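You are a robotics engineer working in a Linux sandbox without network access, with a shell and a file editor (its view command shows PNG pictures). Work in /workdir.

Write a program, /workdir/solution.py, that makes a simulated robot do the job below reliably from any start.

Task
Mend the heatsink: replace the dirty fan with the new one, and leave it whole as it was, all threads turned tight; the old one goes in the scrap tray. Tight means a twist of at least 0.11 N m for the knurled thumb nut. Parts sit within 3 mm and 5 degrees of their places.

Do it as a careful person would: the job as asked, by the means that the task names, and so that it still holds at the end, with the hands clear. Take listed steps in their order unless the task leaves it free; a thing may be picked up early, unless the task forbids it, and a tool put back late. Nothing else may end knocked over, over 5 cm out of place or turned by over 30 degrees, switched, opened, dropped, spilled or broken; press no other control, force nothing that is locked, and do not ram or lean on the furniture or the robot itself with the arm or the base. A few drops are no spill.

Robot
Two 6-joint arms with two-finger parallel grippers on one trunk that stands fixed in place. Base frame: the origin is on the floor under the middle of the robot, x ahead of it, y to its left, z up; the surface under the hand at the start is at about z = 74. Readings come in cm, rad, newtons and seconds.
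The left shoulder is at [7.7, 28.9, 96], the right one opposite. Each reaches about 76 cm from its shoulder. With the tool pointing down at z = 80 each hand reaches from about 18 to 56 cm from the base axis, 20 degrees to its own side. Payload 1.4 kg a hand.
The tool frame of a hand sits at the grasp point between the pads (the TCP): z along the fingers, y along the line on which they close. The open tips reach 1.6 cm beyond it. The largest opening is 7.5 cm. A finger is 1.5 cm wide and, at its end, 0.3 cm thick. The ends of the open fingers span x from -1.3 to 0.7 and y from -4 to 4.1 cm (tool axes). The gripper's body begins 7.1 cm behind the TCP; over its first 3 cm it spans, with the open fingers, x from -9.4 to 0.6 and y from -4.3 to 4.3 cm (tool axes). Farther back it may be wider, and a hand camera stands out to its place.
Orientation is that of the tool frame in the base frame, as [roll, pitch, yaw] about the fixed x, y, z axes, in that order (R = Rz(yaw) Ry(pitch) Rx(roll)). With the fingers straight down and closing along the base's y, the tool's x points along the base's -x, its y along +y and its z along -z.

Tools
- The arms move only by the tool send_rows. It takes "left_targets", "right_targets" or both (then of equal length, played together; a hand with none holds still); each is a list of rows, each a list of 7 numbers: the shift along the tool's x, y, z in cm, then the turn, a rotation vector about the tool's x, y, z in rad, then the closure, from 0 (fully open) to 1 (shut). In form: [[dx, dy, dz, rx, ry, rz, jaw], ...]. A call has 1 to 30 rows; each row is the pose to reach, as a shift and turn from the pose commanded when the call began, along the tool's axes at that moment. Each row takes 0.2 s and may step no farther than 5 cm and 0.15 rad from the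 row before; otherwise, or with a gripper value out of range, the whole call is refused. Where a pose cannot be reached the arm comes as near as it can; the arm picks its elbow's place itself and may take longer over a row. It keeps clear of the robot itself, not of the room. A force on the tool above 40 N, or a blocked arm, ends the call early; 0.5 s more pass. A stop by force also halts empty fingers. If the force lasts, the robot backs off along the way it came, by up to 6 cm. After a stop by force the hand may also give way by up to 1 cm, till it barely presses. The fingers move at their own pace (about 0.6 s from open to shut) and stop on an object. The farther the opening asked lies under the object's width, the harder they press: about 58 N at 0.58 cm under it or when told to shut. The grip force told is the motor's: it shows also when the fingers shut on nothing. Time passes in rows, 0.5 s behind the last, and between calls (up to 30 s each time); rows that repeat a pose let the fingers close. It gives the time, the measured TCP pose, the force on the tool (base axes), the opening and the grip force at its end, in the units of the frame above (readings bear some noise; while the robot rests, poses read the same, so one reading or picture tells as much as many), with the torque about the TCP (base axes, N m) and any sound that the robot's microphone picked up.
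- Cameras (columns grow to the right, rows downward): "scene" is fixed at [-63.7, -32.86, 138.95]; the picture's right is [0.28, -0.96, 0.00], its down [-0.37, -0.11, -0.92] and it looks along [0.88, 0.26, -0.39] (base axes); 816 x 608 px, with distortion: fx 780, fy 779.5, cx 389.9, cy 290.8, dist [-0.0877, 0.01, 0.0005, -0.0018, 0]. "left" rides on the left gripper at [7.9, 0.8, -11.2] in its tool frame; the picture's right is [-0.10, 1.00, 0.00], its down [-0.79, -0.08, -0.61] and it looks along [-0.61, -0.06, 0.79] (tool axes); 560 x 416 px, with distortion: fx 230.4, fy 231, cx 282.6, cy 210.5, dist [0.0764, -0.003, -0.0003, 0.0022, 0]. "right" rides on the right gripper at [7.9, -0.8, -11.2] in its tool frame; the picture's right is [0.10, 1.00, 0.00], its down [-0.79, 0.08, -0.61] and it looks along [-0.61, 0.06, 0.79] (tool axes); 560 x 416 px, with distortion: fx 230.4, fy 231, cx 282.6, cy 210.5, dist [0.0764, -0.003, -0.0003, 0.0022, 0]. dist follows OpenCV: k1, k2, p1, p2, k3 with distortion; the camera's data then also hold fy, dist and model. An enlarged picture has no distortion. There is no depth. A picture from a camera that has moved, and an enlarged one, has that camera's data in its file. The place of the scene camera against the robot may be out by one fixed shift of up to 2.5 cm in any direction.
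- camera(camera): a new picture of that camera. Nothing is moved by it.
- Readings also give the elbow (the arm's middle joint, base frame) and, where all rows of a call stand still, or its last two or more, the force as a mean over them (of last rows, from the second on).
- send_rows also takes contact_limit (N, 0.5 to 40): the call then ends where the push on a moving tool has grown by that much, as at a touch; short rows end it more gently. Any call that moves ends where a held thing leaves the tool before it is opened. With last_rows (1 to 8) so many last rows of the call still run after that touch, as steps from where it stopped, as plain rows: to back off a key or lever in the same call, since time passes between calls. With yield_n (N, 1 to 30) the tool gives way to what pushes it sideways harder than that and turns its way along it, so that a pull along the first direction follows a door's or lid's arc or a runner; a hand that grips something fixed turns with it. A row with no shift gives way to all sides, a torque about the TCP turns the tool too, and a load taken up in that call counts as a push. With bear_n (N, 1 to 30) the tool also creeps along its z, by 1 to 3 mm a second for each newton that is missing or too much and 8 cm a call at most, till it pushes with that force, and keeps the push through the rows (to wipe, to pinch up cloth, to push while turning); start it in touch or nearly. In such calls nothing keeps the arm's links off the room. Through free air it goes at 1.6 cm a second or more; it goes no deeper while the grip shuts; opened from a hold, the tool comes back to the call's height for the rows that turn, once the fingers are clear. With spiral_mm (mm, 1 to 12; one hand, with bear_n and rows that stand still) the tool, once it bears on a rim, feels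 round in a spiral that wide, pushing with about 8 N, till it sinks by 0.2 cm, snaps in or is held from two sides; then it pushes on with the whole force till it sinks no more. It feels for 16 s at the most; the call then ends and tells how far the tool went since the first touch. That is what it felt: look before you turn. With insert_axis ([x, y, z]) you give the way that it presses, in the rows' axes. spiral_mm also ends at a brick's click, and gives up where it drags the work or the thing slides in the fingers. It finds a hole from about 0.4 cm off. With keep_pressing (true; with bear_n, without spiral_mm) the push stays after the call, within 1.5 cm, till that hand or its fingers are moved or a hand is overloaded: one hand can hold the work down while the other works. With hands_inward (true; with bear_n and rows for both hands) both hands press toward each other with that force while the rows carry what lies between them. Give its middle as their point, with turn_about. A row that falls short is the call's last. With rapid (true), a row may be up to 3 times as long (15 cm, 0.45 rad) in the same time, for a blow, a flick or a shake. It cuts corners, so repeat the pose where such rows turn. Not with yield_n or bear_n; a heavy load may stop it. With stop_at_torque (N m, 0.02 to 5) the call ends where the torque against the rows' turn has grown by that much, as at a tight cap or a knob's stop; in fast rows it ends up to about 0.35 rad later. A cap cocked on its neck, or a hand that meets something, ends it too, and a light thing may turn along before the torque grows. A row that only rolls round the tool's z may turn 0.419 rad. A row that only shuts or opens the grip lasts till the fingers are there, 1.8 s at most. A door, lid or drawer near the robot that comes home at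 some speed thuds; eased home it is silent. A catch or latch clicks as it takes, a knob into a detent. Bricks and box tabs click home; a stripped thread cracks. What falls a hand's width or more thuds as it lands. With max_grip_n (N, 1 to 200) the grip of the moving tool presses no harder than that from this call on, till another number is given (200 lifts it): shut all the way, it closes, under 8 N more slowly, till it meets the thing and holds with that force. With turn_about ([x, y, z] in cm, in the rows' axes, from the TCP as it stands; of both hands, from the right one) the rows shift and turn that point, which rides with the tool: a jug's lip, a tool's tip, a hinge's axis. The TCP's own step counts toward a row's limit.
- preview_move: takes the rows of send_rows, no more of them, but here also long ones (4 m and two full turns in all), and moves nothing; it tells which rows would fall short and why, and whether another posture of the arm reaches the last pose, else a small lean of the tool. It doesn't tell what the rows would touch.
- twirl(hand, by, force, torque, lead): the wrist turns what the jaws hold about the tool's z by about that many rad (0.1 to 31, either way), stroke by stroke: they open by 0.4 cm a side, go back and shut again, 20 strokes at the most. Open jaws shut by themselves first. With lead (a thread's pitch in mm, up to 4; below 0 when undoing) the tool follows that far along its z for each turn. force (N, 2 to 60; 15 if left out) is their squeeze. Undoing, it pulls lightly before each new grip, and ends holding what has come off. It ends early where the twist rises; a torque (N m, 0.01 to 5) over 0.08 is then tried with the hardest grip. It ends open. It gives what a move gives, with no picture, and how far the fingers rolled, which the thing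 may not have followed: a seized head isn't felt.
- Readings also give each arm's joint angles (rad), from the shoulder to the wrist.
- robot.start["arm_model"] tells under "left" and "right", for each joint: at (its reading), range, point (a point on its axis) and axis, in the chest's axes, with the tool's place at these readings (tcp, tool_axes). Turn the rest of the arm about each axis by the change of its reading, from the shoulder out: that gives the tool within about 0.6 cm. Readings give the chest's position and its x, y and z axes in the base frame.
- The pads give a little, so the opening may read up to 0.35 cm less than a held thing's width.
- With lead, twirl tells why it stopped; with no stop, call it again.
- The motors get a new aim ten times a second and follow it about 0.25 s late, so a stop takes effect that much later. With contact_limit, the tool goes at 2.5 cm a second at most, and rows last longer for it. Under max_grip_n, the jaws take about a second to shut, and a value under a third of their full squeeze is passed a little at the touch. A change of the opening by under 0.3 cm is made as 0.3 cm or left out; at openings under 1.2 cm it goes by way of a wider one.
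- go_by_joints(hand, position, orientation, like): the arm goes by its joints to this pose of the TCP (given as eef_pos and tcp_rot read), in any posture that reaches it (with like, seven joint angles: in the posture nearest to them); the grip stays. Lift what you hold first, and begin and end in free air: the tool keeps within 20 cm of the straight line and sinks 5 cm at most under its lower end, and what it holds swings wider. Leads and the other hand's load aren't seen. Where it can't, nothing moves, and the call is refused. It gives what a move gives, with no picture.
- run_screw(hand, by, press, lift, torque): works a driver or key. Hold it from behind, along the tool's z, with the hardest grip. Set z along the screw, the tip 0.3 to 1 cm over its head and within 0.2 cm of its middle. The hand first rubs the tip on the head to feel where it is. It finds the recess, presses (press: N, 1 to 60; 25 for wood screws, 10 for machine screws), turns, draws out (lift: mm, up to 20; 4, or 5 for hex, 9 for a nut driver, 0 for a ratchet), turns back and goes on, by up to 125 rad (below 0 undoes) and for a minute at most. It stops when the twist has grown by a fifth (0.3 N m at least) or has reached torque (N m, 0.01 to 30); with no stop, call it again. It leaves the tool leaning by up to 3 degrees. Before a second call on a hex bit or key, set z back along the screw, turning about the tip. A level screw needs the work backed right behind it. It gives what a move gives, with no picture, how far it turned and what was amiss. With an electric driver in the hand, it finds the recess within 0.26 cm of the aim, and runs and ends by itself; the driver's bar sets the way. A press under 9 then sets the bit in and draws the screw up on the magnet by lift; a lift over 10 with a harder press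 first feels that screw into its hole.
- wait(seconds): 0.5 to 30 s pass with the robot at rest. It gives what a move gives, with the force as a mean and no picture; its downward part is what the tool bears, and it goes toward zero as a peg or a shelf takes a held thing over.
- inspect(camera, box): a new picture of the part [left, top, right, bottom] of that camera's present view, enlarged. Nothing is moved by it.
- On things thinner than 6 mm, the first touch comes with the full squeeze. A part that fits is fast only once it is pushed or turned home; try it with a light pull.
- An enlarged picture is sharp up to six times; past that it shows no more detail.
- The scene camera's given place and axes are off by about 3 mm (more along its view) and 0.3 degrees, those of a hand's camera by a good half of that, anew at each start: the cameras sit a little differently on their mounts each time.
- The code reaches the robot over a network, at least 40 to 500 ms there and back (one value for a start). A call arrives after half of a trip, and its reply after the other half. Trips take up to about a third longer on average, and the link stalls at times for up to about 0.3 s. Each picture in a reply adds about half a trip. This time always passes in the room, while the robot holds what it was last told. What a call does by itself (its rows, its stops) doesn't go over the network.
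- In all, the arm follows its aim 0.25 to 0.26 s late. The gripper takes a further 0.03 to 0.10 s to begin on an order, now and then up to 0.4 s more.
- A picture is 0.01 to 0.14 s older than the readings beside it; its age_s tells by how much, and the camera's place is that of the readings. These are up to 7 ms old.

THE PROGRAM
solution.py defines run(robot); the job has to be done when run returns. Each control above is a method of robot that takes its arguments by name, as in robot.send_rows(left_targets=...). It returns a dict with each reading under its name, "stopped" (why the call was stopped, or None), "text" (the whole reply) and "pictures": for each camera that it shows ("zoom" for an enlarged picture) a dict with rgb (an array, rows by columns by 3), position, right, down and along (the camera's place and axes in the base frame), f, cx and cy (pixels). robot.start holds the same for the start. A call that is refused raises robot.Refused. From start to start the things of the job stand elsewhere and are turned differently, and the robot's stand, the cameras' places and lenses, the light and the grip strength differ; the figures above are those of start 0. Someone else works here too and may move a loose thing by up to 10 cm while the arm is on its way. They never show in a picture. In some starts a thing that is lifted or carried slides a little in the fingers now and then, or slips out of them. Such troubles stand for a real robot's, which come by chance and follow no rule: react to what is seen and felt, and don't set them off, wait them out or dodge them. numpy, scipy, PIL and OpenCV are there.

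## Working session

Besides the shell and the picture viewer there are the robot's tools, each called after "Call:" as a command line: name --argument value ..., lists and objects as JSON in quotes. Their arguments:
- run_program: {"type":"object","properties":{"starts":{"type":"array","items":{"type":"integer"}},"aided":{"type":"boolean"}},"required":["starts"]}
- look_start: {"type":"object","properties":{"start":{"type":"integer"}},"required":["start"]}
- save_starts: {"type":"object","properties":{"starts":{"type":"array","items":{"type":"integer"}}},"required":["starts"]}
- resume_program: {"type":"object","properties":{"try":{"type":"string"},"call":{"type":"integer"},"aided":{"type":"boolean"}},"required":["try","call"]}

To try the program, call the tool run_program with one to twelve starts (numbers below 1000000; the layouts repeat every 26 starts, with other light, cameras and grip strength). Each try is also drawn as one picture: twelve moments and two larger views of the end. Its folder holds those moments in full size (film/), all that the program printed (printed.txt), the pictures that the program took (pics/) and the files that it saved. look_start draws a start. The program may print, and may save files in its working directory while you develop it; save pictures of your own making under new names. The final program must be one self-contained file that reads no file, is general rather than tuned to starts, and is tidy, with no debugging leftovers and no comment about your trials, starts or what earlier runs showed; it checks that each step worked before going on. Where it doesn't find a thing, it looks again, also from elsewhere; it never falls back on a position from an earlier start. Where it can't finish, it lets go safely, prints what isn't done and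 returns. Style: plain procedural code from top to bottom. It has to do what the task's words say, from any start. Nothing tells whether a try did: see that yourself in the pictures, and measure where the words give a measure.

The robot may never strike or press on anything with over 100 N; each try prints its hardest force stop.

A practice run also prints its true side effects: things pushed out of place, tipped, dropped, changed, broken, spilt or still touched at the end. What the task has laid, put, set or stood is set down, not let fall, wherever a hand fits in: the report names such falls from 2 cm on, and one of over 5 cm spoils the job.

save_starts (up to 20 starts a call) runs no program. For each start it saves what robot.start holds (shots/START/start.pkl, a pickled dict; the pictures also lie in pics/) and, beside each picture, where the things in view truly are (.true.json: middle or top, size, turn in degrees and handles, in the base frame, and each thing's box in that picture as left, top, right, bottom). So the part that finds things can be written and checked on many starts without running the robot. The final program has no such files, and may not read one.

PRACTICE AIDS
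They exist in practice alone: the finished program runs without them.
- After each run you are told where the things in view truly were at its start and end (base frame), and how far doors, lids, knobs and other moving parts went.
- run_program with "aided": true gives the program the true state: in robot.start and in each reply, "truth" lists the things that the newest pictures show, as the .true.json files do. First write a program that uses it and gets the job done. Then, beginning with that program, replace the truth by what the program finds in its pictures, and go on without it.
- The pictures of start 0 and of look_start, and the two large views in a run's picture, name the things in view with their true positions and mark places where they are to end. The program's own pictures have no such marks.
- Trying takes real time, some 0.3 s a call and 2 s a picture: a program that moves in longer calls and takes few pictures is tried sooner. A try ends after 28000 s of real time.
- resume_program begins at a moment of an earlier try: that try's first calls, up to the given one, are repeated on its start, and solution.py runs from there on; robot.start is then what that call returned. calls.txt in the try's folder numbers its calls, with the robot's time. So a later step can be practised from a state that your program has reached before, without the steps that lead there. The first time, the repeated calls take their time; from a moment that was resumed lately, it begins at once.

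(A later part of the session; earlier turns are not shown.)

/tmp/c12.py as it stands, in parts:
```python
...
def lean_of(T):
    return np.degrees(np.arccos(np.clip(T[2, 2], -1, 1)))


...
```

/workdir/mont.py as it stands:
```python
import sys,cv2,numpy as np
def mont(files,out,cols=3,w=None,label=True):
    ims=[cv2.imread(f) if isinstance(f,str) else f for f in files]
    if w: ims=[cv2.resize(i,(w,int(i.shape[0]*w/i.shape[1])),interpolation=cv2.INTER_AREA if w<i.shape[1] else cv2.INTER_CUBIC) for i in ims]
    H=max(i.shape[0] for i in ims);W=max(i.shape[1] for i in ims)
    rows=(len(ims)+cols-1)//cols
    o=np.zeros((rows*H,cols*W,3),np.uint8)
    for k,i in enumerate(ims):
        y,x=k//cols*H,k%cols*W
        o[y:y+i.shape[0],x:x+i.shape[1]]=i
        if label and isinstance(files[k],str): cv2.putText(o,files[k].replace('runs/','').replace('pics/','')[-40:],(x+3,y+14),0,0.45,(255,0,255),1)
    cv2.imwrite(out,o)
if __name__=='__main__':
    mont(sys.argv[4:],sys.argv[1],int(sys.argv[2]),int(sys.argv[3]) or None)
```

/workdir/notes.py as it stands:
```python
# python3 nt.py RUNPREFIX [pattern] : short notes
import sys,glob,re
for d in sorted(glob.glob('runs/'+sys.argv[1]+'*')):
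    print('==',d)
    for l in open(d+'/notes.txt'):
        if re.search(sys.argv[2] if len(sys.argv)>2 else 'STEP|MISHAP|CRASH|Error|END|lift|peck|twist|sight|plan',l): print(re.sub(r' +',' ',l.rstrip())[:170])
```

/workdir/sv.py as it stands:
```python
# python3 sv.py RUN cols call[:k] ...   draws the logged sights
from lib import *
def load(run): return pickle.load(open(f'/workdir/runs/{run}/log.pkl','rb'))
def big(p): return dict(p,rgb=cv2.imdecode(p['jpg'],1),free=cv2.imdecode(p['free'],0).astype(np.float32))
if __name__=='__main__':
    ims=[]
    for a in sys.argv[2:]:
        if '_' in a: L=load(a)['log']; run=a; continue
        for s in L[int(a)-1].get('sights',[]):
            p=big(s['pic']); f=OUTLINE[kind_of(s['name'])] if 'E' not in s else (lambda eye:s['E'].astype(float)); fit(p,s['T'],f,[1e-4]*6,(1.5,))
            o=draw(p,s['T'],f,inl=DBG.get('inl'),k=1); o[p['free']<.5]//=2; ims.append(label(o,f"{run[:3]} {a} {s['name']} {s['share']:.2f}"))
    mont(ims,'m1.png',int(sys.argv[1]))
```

View /workdir/m1.png

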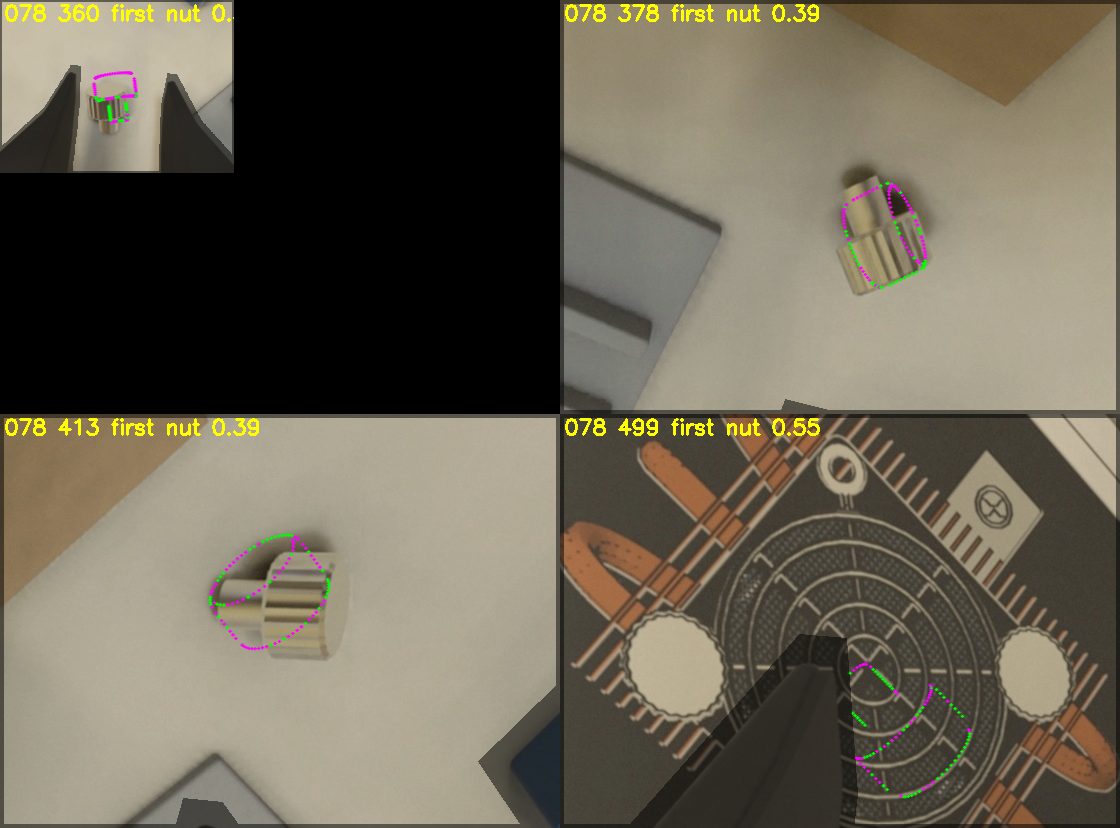

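```bash
cd /workdir; cat src/b_models*; cat src/z_dev.py
```

```text
# ---------------------------------------------------------------- outlines of the things
# An outline has one row per edge point: place, direction of the edge, outward direction, and
# polarity (1: brighter outside, -1: darker outside, 0: either) and, for a wire, its radius.
# It depends on the eye's place.


def line(a, b, outward, polarity, n, wire=0):
    a, b = np.array(a, float), np.array(b, float)
    places = a + (b - a) * (np.arange(n)[:, None] + 0.5) / n
    return np.c_[places, np.tile(np.r_[unit(b - a), outward, polarity, wire], (n, 1))]


def circle(centre, radius, polarity, n, wire=0):
    a = (np.arange(n) + 0.5) * 2 * np.pi / n
    c, s = np.cos(a), np.sin(a)
    outward = np.c_[c, s, 0 * a]
    return np.c_[centre + radius * outward, -s, c, 0 * a, outward, np.tile((polarity, wire), (n, 1))]


def rod(eye, core, radius):
    """Both flanks of a round rod that runs along the given core."""
    side = unit(np.cross(core[:, 3:6], eye - core[:, :3]))
    return np.vstack([np.c_[core[:, :3] + s * radius * side, core[:, 3:6], s * side, core[:, 9:]]
                      for s in (-1, 1)])


def block(eye, a, b, low, high, polarity, n):
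    """The level edges that bound a box against its background."""
    edges = []
    for x, y in ((1, 0), (-1, 0), (0, 1), (0, -1)):
        outward, along = np.array([x, y, 0]), np.array([y, x, 0]) * (np.array([a, b, 0]) - 0.4)
        middle = outward * [a, b, 0]
        middle = middle + [0, 0, low if (eye - middle) @ outward > 0 else high]
        edges.append(line(middle - along, middle + along, outward, polarity, n))
    return np.vstack(edges)


def holes(height, radius, polarity, n, wire=0):
    return [circle((x, y, height), radius, polarity, n, wire) for x in (-2.5, 2.5) for y in (-2.5, 2.5)]


def facing(eye, edges):
    return ((eye - edges[:, :3]) * edges[:, 6:9]).sum(1) > 0


def sink_outline(eye):
    """The edges of the base plate that the fins, the pipes and the stack leave in view."""
    edges = block(eye, 7.993, 6.491, 0.394, 1.0, 1, 50)
    for a, b, high in ((4.2, 4.0, 6.0), (6.0, 2.8, 4.5), (3.5, 3.5, 11.3)):
        near, far = ((np.array(c) - edges[:, :3]) / (eye - edges[:, :3] + 1e-9) for c in ((-a, -b, 1), (a, b, high)))
        edges = edges[np.maximum(near, far).min(1) < np.maximum(np.minimum(near, far).max(1), 0)]
    return edges


def rest_outline(eye):
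    return block(eye, 4.5, 9, 0.1, 0.3, 1, 80)


def tray_outline(eye):
    """From close by, the inner rim of a near wall stands in for its foot, which may be out of view."""
    outer, inner = block(eye, 6.5, 6, 0.3, 3.5, 1, 60), block(eye, 6.2, 5.7, 3.5, 3.5, 0, 60)
    return np.where((facing(eye, outer) & (norm(eye) < 24))[:, None], inner, outer)


def frame(eye, high, polarity, n):
    """The edges that bound a square part against its background, from whatever side it is seen."""
    edges = [line(rz(a) @ (3, -2.6, z), rz(a) @ (3, 2.6, z), rz(a) @ (1, 0, s), polarity, n) for a in SQUARE
             for z, s in ((0, -1), (high, 1)) if ((rz(-a) @ eye)[0] > 3) != (s * (eye[2] - z) > 0)]
    for a in SQUARE if abs(eye[2]) < 0.6 * norm(eye) else ():
        if (rz(-a) @ eye > 3)[:2].sum() == 1:
            post = rz(a) @ (2.55, 2.55, 0)
            flanks = rod(eye, line(post, post + (0, 0, high), (0, 0, 0), polarity, int(5 * high)), 0.45)
            edges.append(flanks[flanks[:, 6:9] @ rz(a) @ (1, 1, 0) > 0])
    return edges


def cross(inner, outer, half, height, polarity, n):
    return [line(rz(a) @ (inner, half * s, height), rz(a) @ (outer, half * s, height), rz(a) @ (0, s, 0), polarity, n)
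            for a in SQUARE for s in (-1, 1)]


def fan_outline(eye, label):
    face = 2.51 if eye[2] > 1.25 else 0
    hub = ([circle((0, 0, 2.437), label, -1, 24)] if face
           else [circle((0, 0, 0), 1.26, 0, 16), *cross(1.35, 2.7, 0.17, 0, 0, 5)])
    return np.vstack([*frame(eye, 2.51, 0, 20), circle((0, 0, face), 2.84, 0, 60), *hub, *holes(face, 0.225, 1, 12)])


def filter_outline(eye):
    edges = frame(eye, 0.71, 1, 24)
    if eye[2] > 0:
        return np.vstack([*edges, circle((0, 0, 0.62), 2.683, -1, 48), *cross(0.3, 2.5, 0.1, 0.62, 1, 6),
                          *holes(0.71, 0.225, 1, 8)])
    rim, mesh = circle((0, 0, 0), 2.683, 0, 48), circle((0, 0, 0.53), 2.683, -1, 48)
    bars = np.vstack(cross(0.3, 2.3, 0.11, 0.53, 1, 6))
    bars[~facing(eye, bars), 2] = 0.38
    return np.vstack([*edges, rim, mesh[~facing(eye, mesh)], bars, *holes(0, 0.225, 1, 8)])


def guard_outline(eye):
    rings = [circle((0, 0, 0.735), radius, 0, n, 0.077)
             for radius, n in ((0.597, 16), (1.147, 24), (1.697, 32), (2.247, 32), (2.738, 32))]
    spokes = [line((0.5 * x, 0.5 * y, 0.59), (1.7 * x, 1.7 * y, 0.59), (x, -y, 0), 0, 12, 0.077)
              for x in (-1, 1) for y in (-1, 1)]
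    face, back = (0.168, 0.02) if eye[2] > 0 else (0.02, 0.168)
    eyelets = np.vstack(holes(face, 0.46, 0, 16))
    eyelets[facing(eye, eyelets), 2] = back
    return np.vstack([*rings, *spokes, eyelets, *holes(face, 0.227, 0, 10)])


def nut_outline(eye):
    top, under = circle((0, 0, 1.945), 0.905, 0, 64), circle((0, 0, 1.0), 0.903, 0, 64)
    rim = circle((0, 0, 2.04), 0.83, 0, 48)
    flanks = rod(eye, line((0, 0, 1.1), (0, 0, 1.85), (0, 0, 0), 0, 8), 0.92)
    if eye[2] > 0.3 * norm(eye):
        return np.vstack([top[~facing(eye, top)], under[facing(eye, under)], rim[facing(eye, rim)], flanks])
    foot, stem = circle((0, 0, 0), 0.37, 0, 28), rod(eye, line((0, 0, 0.05), (0, 0, 0.75), (0, 0, 0), 0, 12), 0.39)
    if eye[2] < -0.6 * norm(eye):
        return np.vstack([top[facing(eye, top)], under, foot[::3], circle((0, 0, 0), 0.21, 0, 12), flanks, stem[::4]])
    return np.vstack([rim[facing(eye, rim) != (eye[2] > 2)], under[facing(eye, under)],
                      foot[facing(eye, foot) != (eye[2] < 0)], flanks, stem])


FINGER = np.array([[-4.005, 0.118, -2.648], [-1.639, -0.029, 0.071], [-0.369, -0.059, 1.304],
                   [0.616, -0.031, 1.401], [0.776, 0.115, 1.49], [0.771, 0.644, -1.435], [0.788, 1.99, -4.686]])


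def finger_outline(opening):
    edges = []
    for s in (-1, 1):
        P = (FINGER + [0, opening / 2, 0]) * [1, s, 1]
        for a, side, n in ((0, -1, 16), (1, -1, 10), (2, -1, 8), (4, 1, 16), (5, 1, 20)):
            trim = (P[a + 1] - P[a]) * 0.06
            edges.append(line(P[a] + trim, P[a + 1] - trim, (0, side * s, 0), 1, n))
    return np.vstack(edges)


OUTLINE = {'sink': sink_outline, 'rest': rest_outline, 'tray': tray_outline,
           'new fan': lambda eye: fan_outline(eye, 1.17), 'dirty fan': lambda eye: fan_outline(eye, 1.125),
           'filter': filter_outline, 'guard': guard_outline, 'nut': nut_outline}
# Half sides and height.
SIZE = {'sink': (8, 6.5, 1), 'rest': (4.5, 9, 1.2), 'tray': (6.5, 6, 3.5), 'new fan': (3, 3, 2.5),
        'dirty fan': (3, 3, 2.5), 'filter': (3, 3, 0.7), 'guard': (3, 3, 0.8), 'nut': (0.9, 0.9, 2)}
# The turn, in degrees, after which a thing looks the same again.
TURNS = {'sink': 180, 'rest': 180, 'tray': 180, 'new fan': 90, 'dirty fan': 90, 'filter': 90, 'guard': 90, 'nut': 1}
# Where a thing shows its colour (half sides and height), and the bounds of its blue-to-red ratio.
TINT = {'sink': (7.3, 5.8, 1, 0.55, 1.7), 'rest': (3.5, 6, 0.3, 0.65, 1.7), 'tray': (3, 3, 1.5, 0, 0.48),
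        'new fan': (2.2, 2.2, 2.5, 1.25, 99), 'dirty fan': (2.2, 2.2, 2.5, 0, 0.9)}
# A nut that lies on its side or on its head, in a level frame under the middle of its head.
LYING = pose(rotv([0, np.pi / 2, 0]), (-1.52, 0, 0.9))
HEAD_DOWN = pose(rotv([0, np.pi, 0]), (0, 0, 2))


def tipped(kind, lean, turn=0):
    """A part that leans by so many degrees, in a level frame on the ground under its middle."""
    R = rotv([0, rad(lean), 0]) @ rz(turn)
    box = corners(*SIZE[kind]) @ R.T
    return pose(R, -np.r_[box.mean(0)[:2], box[:, 2].min()])


def restings(kind):
    """The ways in which a part that has fallen may come to rest."""
    if kind == 'nut':
        return [np.eye(4), LYING, HEAD_DOWN]
    return ([tipped(kind, lean) for lean in np.arange(0, 181, 22.5)]
            + [tipped(kind, lean, turn) for lean in (22, 158) for turn in (22, 45, 68)])


# dev hooks
import pickle,traceback,time
np.set_printoptions(precision=2,suppress=True,linewidth=200)
LOG=[]; NOTES=[]; T0=time.time()
def say(*a): NOTES.append(f"[{len(LOG)}] "+' '.join(f'{x:.2f}' if isinstance(x,float) else str(x) for x in a))
_call=call
def call(control,**kw):
    r=_call(control,**kw); LOG.append(dict(name=control,kw=kw,r={k:v for k,v in r.items() if k not in ('pictures','text')},cmd={h:S[h]['command'] for h in HANDS})); return r
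def _small(p): return dict({k:v for k,v in p.items() if k not in('rgb','free')},jpg=cv2.imencode('.jpg',p['rgb'],[1,96])[1],free=cv2.imencode('.png',np.uint8(p['free']))[1])
_sight_of=sight_of
def sight_of(arm,name,expected,*a,**k):
    r=_sight_of(arm,name,expected,*a,**k); p,T,sh=DBG['sight']
    LOG[-1].setdefault('sights',[]).append(dict(pic=_small(p),name=name,T=T,share=sh,expected=expected,tool=where(arm)))
    if r is None or not ('nut' in name and S['things'][name]['mounted']): say('  sight',name,'held' if arm['load']==name else '',float(sh),diff(T,expected)*[10,10,10,57,57,57])
    return r
_sink_in=sink_in
def sink_in(arm,raw,*a):
    r=_sink_in(arm,raw,*a)
    if r is None or DBG['sink']<.85: say('  sink share',DBG['sink'],DBG['stack'])
    LOG[-1].setdefault('sights',[]).append(dict(pic=_small(develop(arm,raw)),name='sink',T=r[0] if r else place_of('sink'),share=DBG['sink'],stack=DBG.get('stack'),E=stack_outline(app(inv(place_of('sink')),(where(arm)@arm['mount'])[:3,3])).astype(np.float16)))
    return r
_learn=learn
def learn(arm,*a):
    _learn(arm,*a); m,s=DBG['learn']
    if s>15 or not arm['trained']: say('  learn',arm['name'],m*[10,10,10,57,57,57],float(s))
_choose=plan_for
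def plan_for(name,base,goals):
    try: return _choose(name,base,goals)
    finally:
        p=DBG['plan']
        if len(p)>1:
            T=on_base(base,p[3])@p[2]; say('  plan',name,float(p[0]),p[1]['name'],'tilt',int(180-lean_of(p[2])),'turn',int(heading(p[1],T)-bearing(p[1],T[:3,3])),'goal',p[3][:3,3],int(yaw_of(p[3])))
DBG['mishap']=lambda: say('MISHAP',traceback.format_exc().strip().split('\n')[-1][14:150],'@',' '.join(f.name for f in traceback.extract_tb(__import__('sys').exc_info()[2])[1:]))
def _hunt(name,p,T,sh):
    say('  hunt',name,float(sh),T[:3,3],int(lean_of(T))); LOG[-1].setdefault('sights',[]).append(dict(pic=_small(p),name=name,T=T,share=sh))
DBG['hunt']=_hunt
def _step(t):
    S['nstep']=S.get('nstep',0)+1
    say('STEP',t,int(time.time()-T0),LOG[-1]['r'].get('clock') if LOG else 0)
    pickle.dump({k:v for k,v in S.items() if k not in('robot','picture')},open('ck%d.pkl'%len(LOG),'wb'))
DBG['step']=_step
DBG['peck']=lambda part,goal: say('  peck',(part[:3,3]-[*goal[:2,3],STUD_TIP])*10,diff(part,goal)[3:]*57,'hover',DBG['hover'][:3]*10)
DBG['stroke']=lambda rise: say('  stroke',DBG['rise']*10,DBG['sight'][2],min(S['left']['twist'],S['right']['twist']),max(S['left']['twist'],S['right']['twist']))
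DBG['again']=lambda d: say('  again',d)
DBG['grasp']=lambda d: say('  grasp',d[:3]*10)
DBG['label']=lambda s: say('  label',np.array(s))
DBG['lift']=lambda g: say('  lift',float(g))
TW=[]
def _tw(arm,name,goal,twist):
    past=''
    if 'truth' in S['robot'].start and (twist>.075 or twist<-.03 or len(TW)%4==0):
        t=call('inspect',camera=arm['name'],box=[200,100,360,260])['truth']
        t=t if isinstance(t,list) else t.get('things') or list(t.values())[0]
        t=t if isinstance(t,list) else t['things']
        n=[x for x in t if 'nut' in x['name'] and np.hypot(*(np.array(x['centre'][:2])-arm['read'][:2,3]))<3.2]
        past='@%d'%wrap(-135-n[0]['yaw']) if n else ''
    TW.append('%d%s%s'%(round(100*twist),'' if arm['opening']>1.65 else 's',past))
DBG['step twist']=_tw
def _twist(i): say('  twist',float(i),' '.join(TW)); TW.clear()
DBG['twist']=_twist
DBG['pass']=lambda c,part,grasp,giver: say('  pass',float(c),giver['name'],'lean',int(lean_of(part)),'grasp',grasp[:3,3],'giver',inv(giver['held'])[:3,3])
_setup=setup
def setup(robot):
    if 'RESUME' not in globals(): return _setup(robot)
    import base64,zlib
    S.update(pickle.loads(zlib.decompress(base64.b64decode(RESUME[0]))),robot=robot); LOG.extend({'r':{}} for _ in range(RESUME[1])); DBG['skip']=S['nstep']-1; S['nstep']-=1
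_run=run
def run(robot):
    t0=time.time()
    try: _run(robot)
    except Exception as e: say('CRASH',traceback.format_exc()[-900:]); print('CRASH',repr(e))
    finally:
        say('END',time.time()-t0,time.process_time())
        open('notes.txt','w').write('\n'.join(NOTES)+'\n'); pickle.dump(dict(start=robot.start,log=LOG),open('log.pkl','wb'))
```

```bash
cd /workdir; cat lib.py; python3 notes.py 078_start377 | sed -n '1,200p' | grep -n -E 'hunt|sight first|MISHAP|plan first|learn' | head -90
```

```text
import pickle,glob,sys
for f in sorted(glob.glob('/workdir/src/[a-h]_*.py')): exec(compile(open(f).read(),f,'exec'))
np.set_printoptions(precision=2,suppress=True,linewidth=200)
from mont import mont
def draw(pic,T,outline,o=None,k=1.5,inl=None):
    if o is None:
        im=pic['rgb'][:,:,::-1]; im=(255*(im/255.)**.7).astype(np.uint8)
        o=cv2.resize(im,None,fx=k,fy=k,interpolation=cv2.INTER_CUBIC)
    uv=visible(pic,T,outline)[1]
    for i,u in enumerate(uv):
        col=(0,255,0) if inl is None or len(inl)!=len(uv) or inl[i] else (255,0,255)
        cv2.circle(o,tuple(int(v*16) for v in (u+.5)*k-.5),16,col,-1,cv2.LINE_AA,4)
    return o
def label(o,t): cv2.putText(o,t,(4,20),0,.7,(0,255,255),2); return o
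S['shelf']=16
3:[126] plan first nut 0.14 right tilt 12 turn -20 goal [37. -1. 74.] 135
4:[129] sight first nut held 0.60 [-0.27 -0.11 0.28 -0.03 -0.11 -0. ]
5:[133] sight first nut 0.74 [0.91 0.34 0.13 0.02 0.07 0. ]
36:[295] plan first nut 0.29 right tilt 12 turn 12 goal [2.5 2.5 9.15] 90
37:[298] sight first nut 0.15 [ 24.06 -19.97 0.05 -0.01 -0. -0. ]
38:[298] MISHAP the first nut is not where it was @ put_on_nut start_nut fetch locate
39:[305] plan first nut 72.32 left tilt 180 turn 89 goal [37.5 -0.5 76. ] -135
40:[305] plan first nut 68.07 left tilt 158 turn 0 goal [37.5 -0.5 76. ] 135
41:[305] plan first nut 66.76 right tilt 180 turn 1 goal [37.5 -0.5 76. ] 44
42:[305] plan first nut 28.61 left tilt 158 turn 0 goal [37.5 -0.5 76. ] 135
43:[305] plan first nut 73.70 left tilt 180 turn 89 goal [37.5 -0.5 76. ] 44
44:[305] plan first nut 65.68 left tilt 142 turn 0 goal [36.43 0.57 74.9 ] -45
45:[305] plan first nut 59.42 right tilt 128 turn -108 goal [ 27.5 -23.02 74.9 ] 90
46:[305] plan first nut 49.96 right tilt 128 turn -108 goal [ 27.5 -23.02 74.9 ] 90
47:[305] plan first nut 20.67 left tilt 128 turn 0 goal [37.5 -0.5 76. ] -45
48:[305] plan first nut 20.88 left tilt 128 turn 0 goal [37.5 -0.5 76. ] -45
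49:[305] plan first nut 70.57 left tilt 128 turn 0 goal [37.5 -0.5 76. ] -45
50:[305] plan first nut 73.39 right tilt 158 turn -88 goal [37.5 -0.5 76. ] 135
51:[305] plan first nut 20.67 left tilt 128 turn 0 goal [37.5 -0.5 76. ] -45
52:[323] sight first nut 0.64 [ 0.45 -1.46 1.1 -0.07 -0.02 -0. ]
53:[325] sight first nut 0.79 [-0.74 -2.07 -0.3 -0.04 -0.06 0. ]
54:[335] sight first nut held 0.71 [-0.56 0.01 -0.12 0.45 0.01 0. ]
55:[339] sight first nut 0.67 [ 1.05 -2.6 0.32 -0.11 0.03 -0. ]
56:[339] plan first nut 15.58 right tilt 142 turn 65 goal [ 24.5 -22.02 74.9 ] 90
57:[339] plan first nut 18.93 left tilt 128 turn -93 goal [38.93 0.93 74.9 ] 44
58:[339] plan first nut 16.07 left tilt 142 turn -20 goal [ 24.5 -18.98 74.9 ] -90
59:[339] plan first nut 28.10 right tilt 180 turn 1 goal [40. 2. 76.] -135
60:[339] plan first nut 28.27 right tilt 180 turn 1 goal [40. 2. 76.] -135
61:[339] plan first nut 32.60 right tilt 158 turn 91 goal [40. 2. 76.] 135
62:[339] plan first nut 28.85 left tilt 158 turn -5 goal [40. 2. 76.] 135
63:[339] plan first nut 30.03 right tilt 158 turn 91 goal [40. 2. 76.] 135
64:[339] plan first nut 28.30 right tilt 180 turn 1 goal [40. 2. 76.] 44
65:[339] plan first nut 28.10 right tilt 180 turn 1 goal [40. 2. 76.] 44
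66:[339] plan first nut 13.24 right tilt 128 turn -106 goal [ 28. -23.52 74.9 ] 90
67:[339] plan first nut 13.44 right tilt 128 turn -106 goal [ 28. -23.52 74.9 ] 90
68:[339] plan first nut 13.24 right tilt 128 turn -106 goal [ 28. -23.52 74.9 ] 90
69:[345] sight first nut 0.77 [-0.83 5.38 -0.5 0.06 -0.04 0. ]
70:[347] sight first nut 0.88 [ 0.41 0.15 0.02 0.07 -0.08 0. ]
71:[356] sight first nut held 0.80 [-0.64 0.49 -0.89 0.39 -0.02 -0.01]
72:[360] sight first nut 0.39 [ 1.21 -1.77 -0.2 0.06 0.01 12.31]
73:[360] MISHAP the first nut is not where it was @ put_on_nut find_upright stand stand_nut lay locate
74:[499] plan first nut 40.87 right tilt 112 turn 70 goal [ 28. -23.52 74.9 ] 90
75:[500] MISHAP stopped in row 14 (right hand): the force on the tool passed its limit at 40 N (the readings are from after the stop); the commanded pos @ put_on_nut find_up
76:[502] plan first nut 90.87 right tilt 112 turn 70 goal [ 28. -23.52 74.9 ] 90
77:[506] sight first nut 0.46 [ -1.86 -16.26 -0.65 -0.01 0.01 6.23]
78:[506] plan first nut 40.93 right tilt 112 turn 70 goal [ 28. -23.52 74.9 ] 90
79:[510] sight first nut 0.50 [ 14.46 -19.98 0.15 -0. 0. 2.84]
80:[510] plan first nut 40.96 right tilt 112 turn 70 goal [ 28. -23.52 74.9 ] 90
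81:[514] sight first nut 0.51 [ 14.77 -18. 0.15 0.02 -0.02 2.21]
82:[514] plan first nut 42.58 right tilt 112 turn 70 goal [ 28. -23.52 74.9 ] 90
83:[519] sight first nut 0.42 [-4.23 -2.17 -0.26 -0.03 0.02 4.92]
84:[519] MISHAP the first nut is not where it was @ put_on_nut find_upright stand stand_nut lay fetch locate
85:[572] plan first nut 21.23 right tilt 39 turn 90 goal [37.5 -0.5 74. ] -45
86:[574] sight first nut 0.21 [ 5.5 19.3 0.1 -0.01 0. -19.99]
87:[574] MISHAP the first nut is not where it was @ put_on_nut find_upright stand stand_nut lay fetch locate
88:[581] plan first nut 20.65 right tilt 39 turn 90 goal [37.5 -0.5 74. ] -45
89:[582] MISHAP stopped in row 11 (right hand): the force on the tool passed its limit at 46 N (the readings are from after the stop); the commanded pos @ put_on_nut find_up
90:[584] plan first nut 40.95 right tilt 68 turn -43 goal [39.02 -0.5 74.9 ] 180
91:[589] sight first nut 0.58 [-5.87 -3.9 -0.14 -0.01 -0.01 1.2 ]
92:[592] sight first nut 0.59 [ 0.62 -0.87 0.23 -0. -0. 0.23]
93:[593] MISHAP the hand is held up @ put_on_nut find_upright stand stand_nut lay fetch settle
94:[595] plan first nut 70.64 right tilt 39 turn 90 goal [37.5 -0.5 74. ] -45
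95:[598] MISHAP stopped in row 7 (right hand): the force on the tool passed its limit at 45 N (the readings are from after the stop); the commanded pose @ put_on_nut find_up
96:[600] plan first nut 70.64 right tilt 39 turn 90 goal [37.5 -0.5 74. ] -45
97:[603] MISHAP stopped in row 9 (right hand): the force on the tool passed its limit at 43 N (the readings are from after the stop); the commanded pose @ put_on_nut find_up
98:[605] plan first nut 70.64 right tilt 39 turn 90 goal [37.5 -0.5 74. ] -45
99:[609] sight first nut 0.00 [0. 0. 0. 0. 0. 0.]
```

```bash
cd /workdir; cat src/d_arm*
```

```text
# ---------------------------------------------------------------- the arms
# The arms are not where they read. A Kalman filter learns their errors, and the heatsink's place,
# from every picture of the heatsink's base plate.

JOINTS = [0, 1, 3, 4, 5, 6]
PER_ARM = 36


def reading(reply, hand):
    return pose(Rotation.from_euler('xyz', reply[hand + '_tcp_rot']).as_matrix(), reply[hand + '_eef_pos'])


def camera_pose(picture):
    return rigid([picture['right'], picture['down'], picture['along']], picture['position'])


def setup(robot):
    S.update(robot=robot, errors=np.zeros(2 * PER_ARM + 3), doubt=np.eye(2 * PER_ARM + 3), things={}, detours=[],
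             shelf=SHELF_FRONT, bare=np.zeros(MAP_PLACES.shape[:2], bool), clutter=np.zeros(MAP_PLACES.shape[:2]))
    for i, hand in enumerate(HANDS):
        lens, tool = robot.start['pictures'][hand], reading(robot.start, hand)
        mount = inv(tool) @ camera_pose(lens)
        S[hand] = dict(name=hand, model=robot.start['arm_model'][hand], lens=lens, given=mount, mount=mount,
                       columns=np.arange(PER_ARM) + i * PER_ARM, command=tool, adrift=True, width=7.5,
                       load=None, barred=[], way_back=[], looks=0, gauged=False, trained=False)
    note(robot.start)


def note(reply):
    for hand in HANDS:
        if hand + '_tcp_rot' in reply:
            S[hand].update(read=reading(reply, hand), joints=np.array(reply[hand + '_joint angles'])[JOINTS],
                           opening=reply[hand + '_opening'], twist=reply[hand + '_torque'][2])
    return reply


def call(control, **arguments):
    return note(getattr(S['robot'], control)(**arguments))


def chain(arm, joints):
    """Tool pose, Jacobian, joint axes and points on them at these joint angles."""
    model, T, axes, points = arm['model'], pose(p=(0, 0, 96)), [], []
    for i, angle in zip(JOINTS, joints):
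        axis, point = unit(np.array(model['axis'][i])), np.array(model['point'][i])
        axes.append(T[:3, :3] @ axis)
        points.append(app(T, point))
        R = rotv(axis * (angle - model['at'][i]))
        T = T @ pose(R, point - R @ point)
    T, axes, points = T @ rigid(model['tool_axes'], model['tcp']), np.array(axes), np.array(points)
    return T, np.vstack([np.cross(axes, T[:3, 3] - points).T, axes.T]), axes, points


def bearing(arm, place):
    d = place[:2] - np.array(arm['model']['point'][0][:2])
    return np.degrees(np.arctan2(d[1], d[0]))


def heading(arm, T):
    """The tool's turn about the vertical, counted from the side on which the wrist can reach it."""
    ahead = bearing(arm, T[:3, 3])
    return ahead + wrap(np.degrees(np.arctan2(-T[0, 1], T[1, 1])) - ahead)


def joints_for(arm, T):
    """Joint angles for tool pose T, and how far they keep from their stops (below 0: out of reach)."""
    ahead, sense = bearing(arm, T[:3, 3]), arm['model']['axis'][0][2]
    joints = np.array([sense * rad(ahead), 0.6, 1.3, 1.2, 1.57, sense * rad(ahead - heading(arm, T))])
    low, high = np.array(arm['model']['range'])[JOINTS].T
    for _ in range(20):
        tool, J = chain(arm, joints)[:2]
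        miss = diff(T, tool)
        if abs(miss).max() < 1e-3:
            return joints, min(((joints - low) * [1, 1, 0.6, 1, 1, 1]).min(),
                               ((high - joints) * [1, 1, 1, 2, 1, 1.5]).min())
        step = np.linalg.solve(J.T @ J + 1e-9 * np.eye(6), J.T @ miss)
        joints = joints + step * min(1, 0.4 / abs(step).max())
    return joints, -1.0


def lever(offset):
    """How a small shift and turn about a point moves a frame at this offset from it."""
    A = np.eye(6)
    A[:3, 3:] = np.cross(np.eye(3), offset).T
    return A


def sensitivity(arm, joints):
    """How the tool's pose depends on the errors: the joints' offsets, scales and sag, the arm's
    stand, the tool's seat, and a part that holds only near the present posture."""
    T, J, axes, points = chain(arm, joints)
    middle = [0.5, 0.7, 1.2, 1.3, 1.57, 0]
    sag = (np.cross(points[5] - points, [0, 0, -1.0]) * axes).sum(1)
    F = np.zeros((6, len(S['errors'])))
    F[:, arm['columns']] = np.c_[J * rad(2), J * (joints - middle) * rad(0.2), J * sag * rad(0.06),
                                 lever(T[:3, 3] - [42, 0, 80]) * np.repeat([0.5, rad(0.5)], 3),
                                 np.kron(np.eye(2), T[:3, :3]) * np.repeat([0.05, rad(0.3)], 3),
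                                 np.diag([0.1, 0.1, 0.06, rad(0.15), rad(0.15), rad(0.15)])]
    return F, J


def where(arm):
    """The tool's true pose as well as it is known, with the play in the shoulder."""
    F, J = sensitivity(arm, arm['joints'])
    lag = np.linalg.solve(J, diff(arm['command'], arm['read']))[0]
    return shift(arm['read'], F @ S['errors'] - J[:, 0] * rad(0.14) * np.tanh(lag / rad(0.1)))


def aim(arm, T, rounds=2):
    """The command that takes the tool to the true pose T."""
    command = T
    for _ in range(rounds):
        command = shift(T, -sensitivity(arm, joints_for(arm, command)[0])[0] @ S['errors'])
    return command


def learn(arm, seen, information, blur=(0.01, 0.0005)):
    """Updates the errors and the heatsink's place from the pose in which it was seen, give or take blur (cm, rad).
    The other things were placed against the heatsink and follow it, unless it has really moved."""
    sink, P = S['things']['sink'], S['doubt']
    miss = diff(seen, sink['pose'])
    H = -lever(sink['pose'][:3, 3] - where(arm)[:3, 3]) @ sensitivity(arm, arm['joints'])[0]
    H[[0, 1, 5], [-3, -2, -1]] = 1, 1, rad(3)
    noise = 0.5 * np.linalg.inv(information + 1e-3 * np.eye(6)) + np.diag(np.repeat(blur, 3)) ** 2
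    surprise = miss @ np.linalg.solve(H @ P @ H.T + noise, miss)
    moved = arm['trained'] and (surprise > 40 or P[-1, -1] > 4)
    P[-3:, -3:] += np.eye(3) * (4 if moved else 1e-4)
    gain = P @ H.T @ np.linalg.inv(H @ P @ H.T + noise)
    S['errors'] += gain @ miss
    S['doubt'] = P - gain @ H @ P
    x, y, turn = S['errors'][-3:]
    middle = sink['pose'][:3, 3]
    change = pose(rz(3 * turn), middle + [x, y, 0]) @ pose(p=-middle)
    for thing in [sink] if moved else S['things'].values():
        if not thing['mounted']:
            thing['pose'] = change @ thing['pose']
    S['errors'][-3:] = 0
    S['shelf'] = SHELF_FRONT + where(arm)[0, 3] - arm['read'][0, 3]
    DBG['learn'] = (miss, surprise)


def path(arm, A, B, step):
    """Poses from A to B, at most step cm and 0.14 rad apart, that keep the wrist off its stop."""
    a, b = heading(arm, A), heading(arm, B)
    level = rz(-a) @ A[:3, :3]
    lean, way = logr(rz(-b) @ B[:3, :3] @ level.T), B[:3, 3] - A[:3, 3]
    n = int(max(norm(way) / step, norm(lean + [0, 0, rad(b - a)]) / 0.14)) + 1
    return [pose(rz(a + (b - a) * s) @ rotv(lean * s) @ level, A[:3, 3] + way * s) for s in np.arange(1, n + 1) / n]


def send(arm, commands, step=3.0, **options):
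    """Runs the arm through the commands; raises RuntimeError if it is stopped or falls short."""
    commands = [C for A, B in zip([arm['command']] + commands, commands) for C in path(arm, A, B, step)]
    while commands:
        batch, commands, start, before = commands[:30], commands[30:], arm['command'], arm['joints']
        rows = [inv(arm['command']) @ C for C in batch]
        rows = [np.r_[R[:3, 3], logr(R[:3, :3]), 1 - arm['width'] / 7.5].tolist() for R in rows]
        reply = call('send_rows', **{arm['name'] + '_targets': rows}, **options)
        arm['command'] = batch[-1]
        local, fade = arm['columns'][-6:], np.exp(-0.03 - norm(arm['joints'] - before))
        S['errors'][local] *= fade
        S['doubt'][local] *= fade
        S['doubt'][:, local] *= fade
        S['doubt'][local, local] += 1 - fade ** 2
        trouble = reply['stopped'] or next((key for key in reply if 'out of reach' in key), None)
        if trouble:
            arm['barred'].append((batch + commands)[-1])
            trail = [start] + batch
            gaps = [norm(diff(C, arm['read']) * [1, 1, 1, 9, 9, 9]) for C in trail]
            back = [C for C, gap in zip(trail[:np.argmin(gaps)], gaps) if gap > 1][-1:]
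            arm.update(command=arm['read'], adrift=True, way_back=[] if reply['stopped'] else back)
            raise RuntimeError(trouble)


def move(arm, T, step=0.4):
    send(arm, [aim(arm, T)], step)


def jaws(arm, width, force=200):
    arm['width'] = width
    send(arm, [arm['command']], max_grip_n=force)


def settle(arm, T, tolerance):
    """Takes out what the joints' friction leaves of the way to T."""
    for _ in range(4):
        miss = diff(T, where(arm))
        if norm(miss[:3]) > 1.2:
            arm['barred'].append(arm['command'])
            raise RuntimeError('the hand is held up')
        if norm(miss[:2]) < tolerance and abs(miss[2]) < 1.5 * tolerance:
            return
        send(arm, [shift(arm['command'], 0.8 * miss)] * 2)


# ---------------------------------------------------------------- getting about

# The room that the robot keeps between a hand and its own body: pairs of balls in the tool's frame.
HAND_BALLS = np.array([(x, s * y, z, radius) for s in (-1, 1) for x, y, z, radius in (
    (-0.4, 3.3, 0.5, 1.5), (-0.5, 3.3, -0.7, 1.6), (-0.7, 3.3, -1.8, 1.8), (-1.8, 3.4, -4.3, 3.2), (-7.5, 4.3, -7, 2.5),
    (-1, 4.6, -6.7, 2.2), (8.5, 1, -11.6, 2.4), (-4.2, 0, -15, 3.8), (-4.3, 0, -23, 4.5))])


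def place_of(name):
    thing = S['things'][name]
    return S['things']['sink']['pose'] @ thing['pose'] if thing['mounted'] else thing['pose']


def kind_of(name):
    return 'nut' if 'nut' in name else name


def solid(name, T, margin=0.0):
    a, b, high = SIZE[kind_of(name)]
    return app(T, corners(a + margin, b + margin, high + margin, -margin))


def pinch(point, yaw, tilt):
    """The tool leaning by tilt degrees, with the lowest corners of its fingers level with the point."""
    t = rad(tilt)
    low = max(1.58 * np.cos(t) + 0.7 * np.sin(t), 1.5 * np.cos(t) - 0.45 * np.sin(t))
    return pose(rz(yaw) @ rotv([0, -t, 0]) @ np.diag([-1.0, 1, -1]), point + rz(yaw) @ [-0.12 - 0.01 * tilt, 0, low])


def over(T, z):
    """The tool z cm higher than at T, in the plane of its fingers."""
    return shift(T, np.r_[z * unit([0, 0, 1] - T[2, 1] * T[:3, 1]), 0, 0, 0])


def hand_points(width):
    """Points on the fingers, the gripper's body, the wrist and the camera, in the tool's frame."""
    fingers = ((0.7, 1.55, 0.3), (-0.45, 1.45, 0.3), (0.7, 0, 0.4), (-1.65, 0, 0.4), (0.7, -2.2, 1),
               (-3.6, -2.2, 1), (0.7, -4.7, 2), (-3, -4.7, 2), (-6.2, -4.7, 2), (-9.7, -5.4, 2))
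    camera = ((3.5, -12), (6.2, -12.3), (9.6, -9.7), (11.3, -11.9))
    return np.array([(x, s * (width / 2 + thick), z) for s in (-1, 1) for x, z, thick in fingers]
                    + [(x, y, z) for x in (-9.4, -7, -4.4, -2, 0.6) for y in np.linspace(-4.6, 4.6, 5)
                       for z in (-7.1, -11)]
                    + [(x, y, z) for x in (-8, 0) for y in (-4, 0, 4) for z in (-15, -19, -23)]
                    + [(x, y, z) for x, z in camera for y in (-3, 0, 3)])


def rise_needed(T, points, skip=(), gap=0.8):
    """How much higher than T the points must be to clear the things by gap."""
    need = 0.0
    for name, thing in S['things'].items():
        if name not in skip and not thing['mounted'] and name not in (S['left']['load'], S['right']['load']):
            local = app(inv(pose(rz(yaw_of(thing['pose'])), thing['pose'][:3, 3])) @ T, points)
            box = (*SIZE[kind_of(name)][:2], solid(name, thing['pose'])[:, 2].max() - thing['pose'][2, 3])
            for a, b, high in [(8, 6.5, 1), (6, 4.2, 5.8), (3.4, 3.4, 11.6)] if name == 'sink' else [box]:
                over = (abs(local[:, 0]) < a + gap) & (abs(local[:, 1]) < b + gap)
                need = max(need, high + gap - local[over, 2].min(initial=99))
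    return need


def into_clutter(places):
    """How deep the places may lie in things that are on the table but not part of the job."""
    cells = np.clip((places - MAP_PLACES[0, 0])[:, :2] / MAP_CELL, 0, len(MAP_PLACES) - 1).astype(int)
    return (TABLE + S['clutter'][tuple(cells.T)] - places[:, 2])[places[:, 2] > TABLE + 2].max(initial=0)


def into_shelf(arm, command, gap, passing=False):
    """How far the hand and its load reach past the front of the robot's shelf.
    A hand that is passing up or down has to keep out from under it, too."""
    balls = HAND_BALLS
    if arm['load']:
        balls = np.vstack([balls, np.c_[solid(arm['load'], arm['held']), np.full(8, 0.5)]])
    x, _, z = app(command, balls[:, :3]).T
    beside = np.maximum(z - SHELF_TOP, 0 if passing else np.maximum(SHELF_UNDERSIDE - z, 0))
    room = (balls[:, 3] + gap) ** 2 - beside ** 2
    return (SHELF_FRONT + np.sqrt(abs(room)) - x)[room > 0].max(initial=0)


def before_shelf(arm, T, passing=True):
    """T, drawn out from the shelf as far as needed, and in the plane of the fingers if that leads out."""
    way = np.cross(T[:3, 1], [0, 0, 1])
    way = way / way[0] if abs(way[0]) > 0.5 else np.array([1, 0, 0])
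    return shift(T, np.r_[into_shelf(arm, aim(arm, T), 1.3 if passing else 0.3, passing) * way, 0, 0, 0])


def effort(arm, T, width, skip=(), rise=0.0):
    """The cost of working at T and up to rise above it; 30 or more: it collides or is out of reach."""
    if T[2, 2] > 0.35 or abs(T[2, 1]) > 0.75:
        return 200
    command = aim(arm, T, 1)
    margin = min(joints_for(arm, up(command, z))[1] for z in {0.0, rise})
    points = hand_points(width)
    hit = rise_needed(T, points, skip) + into_shelf(arm, command, 0)
    barred = any(norm(diff(command, B) * [1, 1, 0.3, 9, 9, 9]) < 2.2 for B in arm['barred'])
    grounded = app(T, points)[:, 2].min() < TABLE - 0.25
    return (100 * (margin < 0.08 or grounded) + 30 * (hit > 0) + 10 * hit + 50 * barred + 10 * max(0, 0.45 - margin)
            + abs(heading(arm, T) - bearing(arm, T[:3, 3])) / 150 + max(0, 17 - (T @ arm['mount'])[0, 3]) / 3
            + 4 * into_shelf(arm, command, 0.8, True) + min(3 * into_clutter(app(T, points)), 20))


def eased(arm, T):
    """T, leaned outward as far as it takes to keep the wrist off its stop."""
    outward = rz(bearing(arm, T[:3, 3])) @ [0, -1, 0]
    leaning = (shift(T, np.r_[0, 0, 0, rad(a) * outward]) for a in range(0, 41, 4))
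    return next((L for L in leaning if joints_for(arm, L)[1] > 0.1), T)


def lift(arm):
    send(arm, [eased(arm, before_shelf(arm, up(arm['command'], z), z > 2)) for z in (1.0, 2.0, 3.0)], 0.6)


def anchor(arm):
    """Rows count from the last command, so a hand that was stopped or kept back is given that pose outright."""
    try:
        call('go_by_joints', hand=arm['name'], position=arm['command'][:3, 3].tolist(),
             orientation=Rotation.from_matrix(arm['command'][:3, :3]).as_euler('xyz').tolist(),
             like=np.insert(arm['joints'], 2, 0).tolist())
        arm['adrift'] = False
    except S['robot'].Refused:
        arm['adrift'] = True


def go(arm, T, width=None):
    """Goes up, over whatever is in the way, and down to T. A stretched arm dips as it sets off."""
    def over_shelf(X):
        command = aim(arm, X, 1)
        return next(z for z in range(40) if not into_shelf(arm, up(command, z), 1.2, True))

    arm['adrift'] |= norm(diff(arm['read'], arm['command'])[:2]) > 0.45
    start, points = where(arm), hand_points(max(arm['opening'], width or 0))
    if arm['load']:
        points = np.vstack([points, solid(arm['load'], arm['held'])])
    way = [start] + path(arm, start, T, 1.5)
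    gaps = 1.5 + np.linspace(np.clip(4 * (1.1 - arm['joints'][2]), 0, 2), 0, len(way))
    z = np.array([X[2, 3] + max(rise_needed(X, points, gap=gap), over_shelf(X)) for X, gap in zip(way, gaps)])
    z = np.max([z, np.r_[z[1:], 0], np.r_[0, z[:-1]]], 0)
    z = np.minimum(np.maximum.accumulate(z), np.maximum.accumulate(z[::-1])[::-1])
    commands = [eased(arm, aim(arm, up(X, height - X[2, 3]))) for X, height in zip(way, z)]
    if z[0] > start[2, 3] + 0.3 or arm['adrift']:
        send(arm, commands[:1], 1.0)
    if arm['adrift']:
        anchor(arm)
    if width is not None:
        arm['width'] = width
    send(arm, commands[1:] + [eased(arm, aim(arm, T))] * 3, 1.8)


def glide(arm, T):
    """Takes a hand that is high above the table to T, turning all its joints evenly."""
    postures = np.linspace(arm['joints'], joints_for(arm, aim(arm, T))[0], 12)[1:-1]
    send(arm, [chain(arm, joints)[0] for joints in postures] + [aim(arm, T)] * 3, 1.8)


def park(arm):
    home, tool = pinch(np.array([27, 37 if arm['name'] == 'left' else -37, TABLE + 26]), 0, 0), where(arm)
    if tool[2, 3] > TABLE + 27 and lean_of(tool) < 145:
        glide(arm, home)
    elif norm(diff(tool, home)[:3]) > 4:
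        go(arm, home)


def other_arm(arm):
    return S['left' if arm['name'] == 'right' else 'right']


def travel(arm, T, width=None):
    park(other_arm(arm))
    go(arm, T, width)
```

```bash
cd /workdir; cat > t52.py <<'E'
from lib import *
from sv import load,big
L=load('078_start377')['log']
for k in (339,347,356,360,378,413):
    t=L[k-1]['r'].get('truth')
    t=t if isinstance(t,list) or t is None else t.get('things') or list(t.values())[0]
    t=t if isinstance(t,list) or t is None else t['things']
    print(k,[x for x in (t or []) if 'nut' in x['name']][:2])
    for s in L[k-1].get('sights',[]):
        print('  ',s['name'],s['share'],s['T'][:3,3],lean_of(s['T']),s['pic']['camera'][:3,3], s['pic']['f'], s.get('expected',np.eye(4))[:3,3])
for k,l in enumerate(L):
    for s in l.get('sights',[]):
        if k>358 and k<500 and 'nut' in s['name']: print(k+1,round(s['share'],2),s['T'][:3,3],int(lean_of(s['T'])))
E
python3 t52.py
```

```text
339 [{'name': 'knurled thumb nut', 'centre': [37.3, 0.4, 75.0], 'size': [1.8, 1.8, 2.0], 'yaw': 106.0, 'tilt': 180, 'foot_top_z': [74.0, 76.0]}, {'name': 'knurled thumb nut', 'centre': [33.4, -4.9, 75.0], 'size': [1.8, 1.8, 2.0], 'yaw': -161.0, 'tilt': 0, 'foot_top_z': [74.0, 76.0]}]
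   first nut 0.6666666666666666 [37.61 -0.76 76.03] 179.8893843847397 [27.55 10.09 78.8 ] 325.5930562565676 [37.5 -0.5 76. ]
347 [{'name': 'knurled thumb nut', 'centre': [37.3, 0.4, 75.0], 'size': [1.8, 1.8, 2.0], 'yaw': 106.0, 'tilt': 180, 'foot_top_z': [74.0, 76.0]}, {'name': 'knurled thumb nut', 'centre': [33.4, -4.9, 75.0], 'size': [1.8, 1.8, 2.0], 'yaw': -161.0, 'tilt': 0, 'foot_top_z': [74.0, 76.0]}]
   first nut 0.8796296296296297 [37.56 -0.21 75.98] 179.90048276883675 [23.52 -4.91 77.35] 326.2593277854983 [37.52 -0.22 75.98]
356 [{'name': 'knurled thumb nut', 'centre': [28.2, -22.0, 78.0], 'size': [1.8, 1.8, 2.0], 'yaw': 1.0, 'tilt': 91, 'foot_top_z': [77.1, 78.9]}, {'name': 'knurled thumb nut', 'centre': [33.4, -4.9, 75.0], 'size': [1.8, 1.8, 2.0], 'yaw': -161.0, 'tilt': 0, 'foot_top_z': [74.0, 76.0]}]
   first nut 0.7962962962962963 [ 27.89 -23.42  77.91] 90.31172221415554 [ 27.55 -23.85  92.6 ] 321.43802046765074 [ 27.96 -23.47  78.  ]
360 [{'name': 'knurled thumb nut', 'centre': [27.8, -22.8, 74.8], 'size': [1.8, 1.8, 2.0], 'yaw': -1.0, 'tilt': 61, 'foot_top_z': [73.3, 76.3]}, {'name': 'knurled thumb nut', 'centre': [33.4, -4.9, 75.0], 'size': [1.8, 1.8, 2.0], 'yaw': -161.0, 'tilt': 0, 'foot_top_z': [74.0, 76.0]}]
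   first nut 0.3888888888888889 [ 28.12 -23.7   74.88] 89.94337891573295 [ 27.58 -24.12  91.98] 376.0650357122612 [ 28.   -23.52  74.9 ]
378 [{'name': 'knurled thumb nut', 'centre': [27.8, -22.8, 74.8], 'size': [1.8, 1.8, 2.0], 'yaw': -1.0, 'tilt': 61, 'foot_top_z': [73.3, 76.3]}, {'name': 'knurled thumb nut', 'centre': [33.4, -4.9, 75.0], 'size': [1.8, 1.8, 2.0], 'yaw': -161.0, 'tilt': 0, 'foot_top_z': [74.0, 76.0]}]
   first nut 0.3942307692307692 [ 28.83 -22.74  74.89] 89.94726402995406 [ 21.75 -39.3   99.15] 1310.1 [0. 0. 0.]
413 [{'name': 'knurled thumb nut', 'centre': [27.8, -22.8, 74.8], 'size': [1.8, 1.8, 2.0], 'yaw': -1.0, 'tilt': 61, 'foot_top_z': [73.3, 76.3]}, {'name': 'knurled thumb nut', 'centre': [33.4, -4.9, 75.0], 'size': [1.8, 1.8, 2.0], 'yaw': -161.0, 'tilt': 0, 'foot_top_z': [74.0, 76.0]}]
   first nut 0.3883495145631068 [ 28.36 -22.64  74.91] 90.02016020950241 [ 15.02 -31.77 103.32] 1666.2 [0. 0. 0.]
360 0.39 [ 28.12 -23.7   74.88] 89
366 0.3 [ 29.22 -23.14  74.92] 90
367 0.22 [ 35.57 -21.92  76.  ] 90
368 0.25 [ 34.64 -22.83  76.  ] 89
371 0.31 [ 27.91 -23.37  74.91] 90
374 0.32 [ 27.48 -22.83  73.97] 0
375 0.31 [ 32.97 -23.49  76.  ] 89
378 0.39 [ 28.83 -22.74  74.89] 89
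384 0.34 [ 26.23 -24.09  75.08] 90
390 0.26 [ 45.45 -29.99  76.  ] 89
391 0.18 [ 40.45 -23.01  75.16] 90
394 0.38 [ 27.19 -23.95  74.9 ] 89
395 0.42 [ 44.48 -19.33  75.89] 90
396 0.41 [42.19 -6.03 75.83] 89
399 0.27 [ 27.36 -22.86  74.23] 0
400 0.2 [ 15.2  -16.89  76.  ] 179
406 0.39 [ 28.01 -24.13  74.88] 90
407 0.2 [ 13.44 -27.79  75.2 ] 89
413 0.39 [ 28.36 -22.64  74.91] 90
414 0.35 [ 32.26 -25.08  76.  ] 89
417 0.36 [ 27.5  -24.69  74.9 ] 89
420 0.39 [ 27.94 -24.13  75.18] 89
421 0.36 [ 17.43 -14.88  74.89] 89
422 0.38 [23.57 -8.61 75.22] 90
425 0.37 [ 27.58 -24.56  75.23] 89
428 0.38 [ 26.05 -23.62  74.9 ] 90
429 0.32 [ 44.23 -19.56  75.88] 89
432 0.22 [ 18.93 -27.    74.9 ] 89
435 0.35 [ 26.3  -23.14  74.87] 90
436 0.3 [ 42.38 -19.38  75.21] 89
437 0.31 [ 35.27 -20.27  76.  ] 90
443 0.34 [ 14.61 -11.92  74.91] 89
444 0.3 [ 27.22 -22.92  74.01] 0
450 0.3 [ 55.94 -35.69  74.88] 89
451 0.37 [ 48.21 -12.52  75.84] 89
452 0.36 [ 45.07 -19.76  75.9 ] 90
455 0.22 [ 47.9  -12.18  75.9 ] 89
456 0.27 [40.62 -5.35 75.9 ] 90
459 0.48 [43.   -5.35 75.88] 90
460 0.3 [47.02 -1.35 74.92] 90
461 0.32 [34.67 -8.9  75.91] 89
464 0.43 [36.54  5.94 74.87] 89
469 0.46 [19.85 -4.68 75.12] 90
470 0.45 [ 15.99 -13.95  75.1 ] 90
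471 0.33 [ 17.84 -10.5   76.  ] 179
474 0.49 [ 18.02 -13.53  74.75] 90
475 0.47 [ 15.58 -11.72  74.82] 89
476 0.2 [ 14.86 -17.53  75.13] 89
479 0.24 [  7.15 -36.4   74.89] 90
480 0.23 [  8.44 -37.68  74.8 ] 90
483 0.25 [  9.71 -34.78  74.07] 0
491 0.49 [ 39.17 -55.39  74.89] 90
492 0.19 [ 42.96 -34.62  76.  ] 89
495 0.24 [ 44.64 -46.47  75.22] 89
496 0.23 [ 44.34 -42.57  74.89] 90
499 0.55 [ 54.   -42.51  74.89] 90
```

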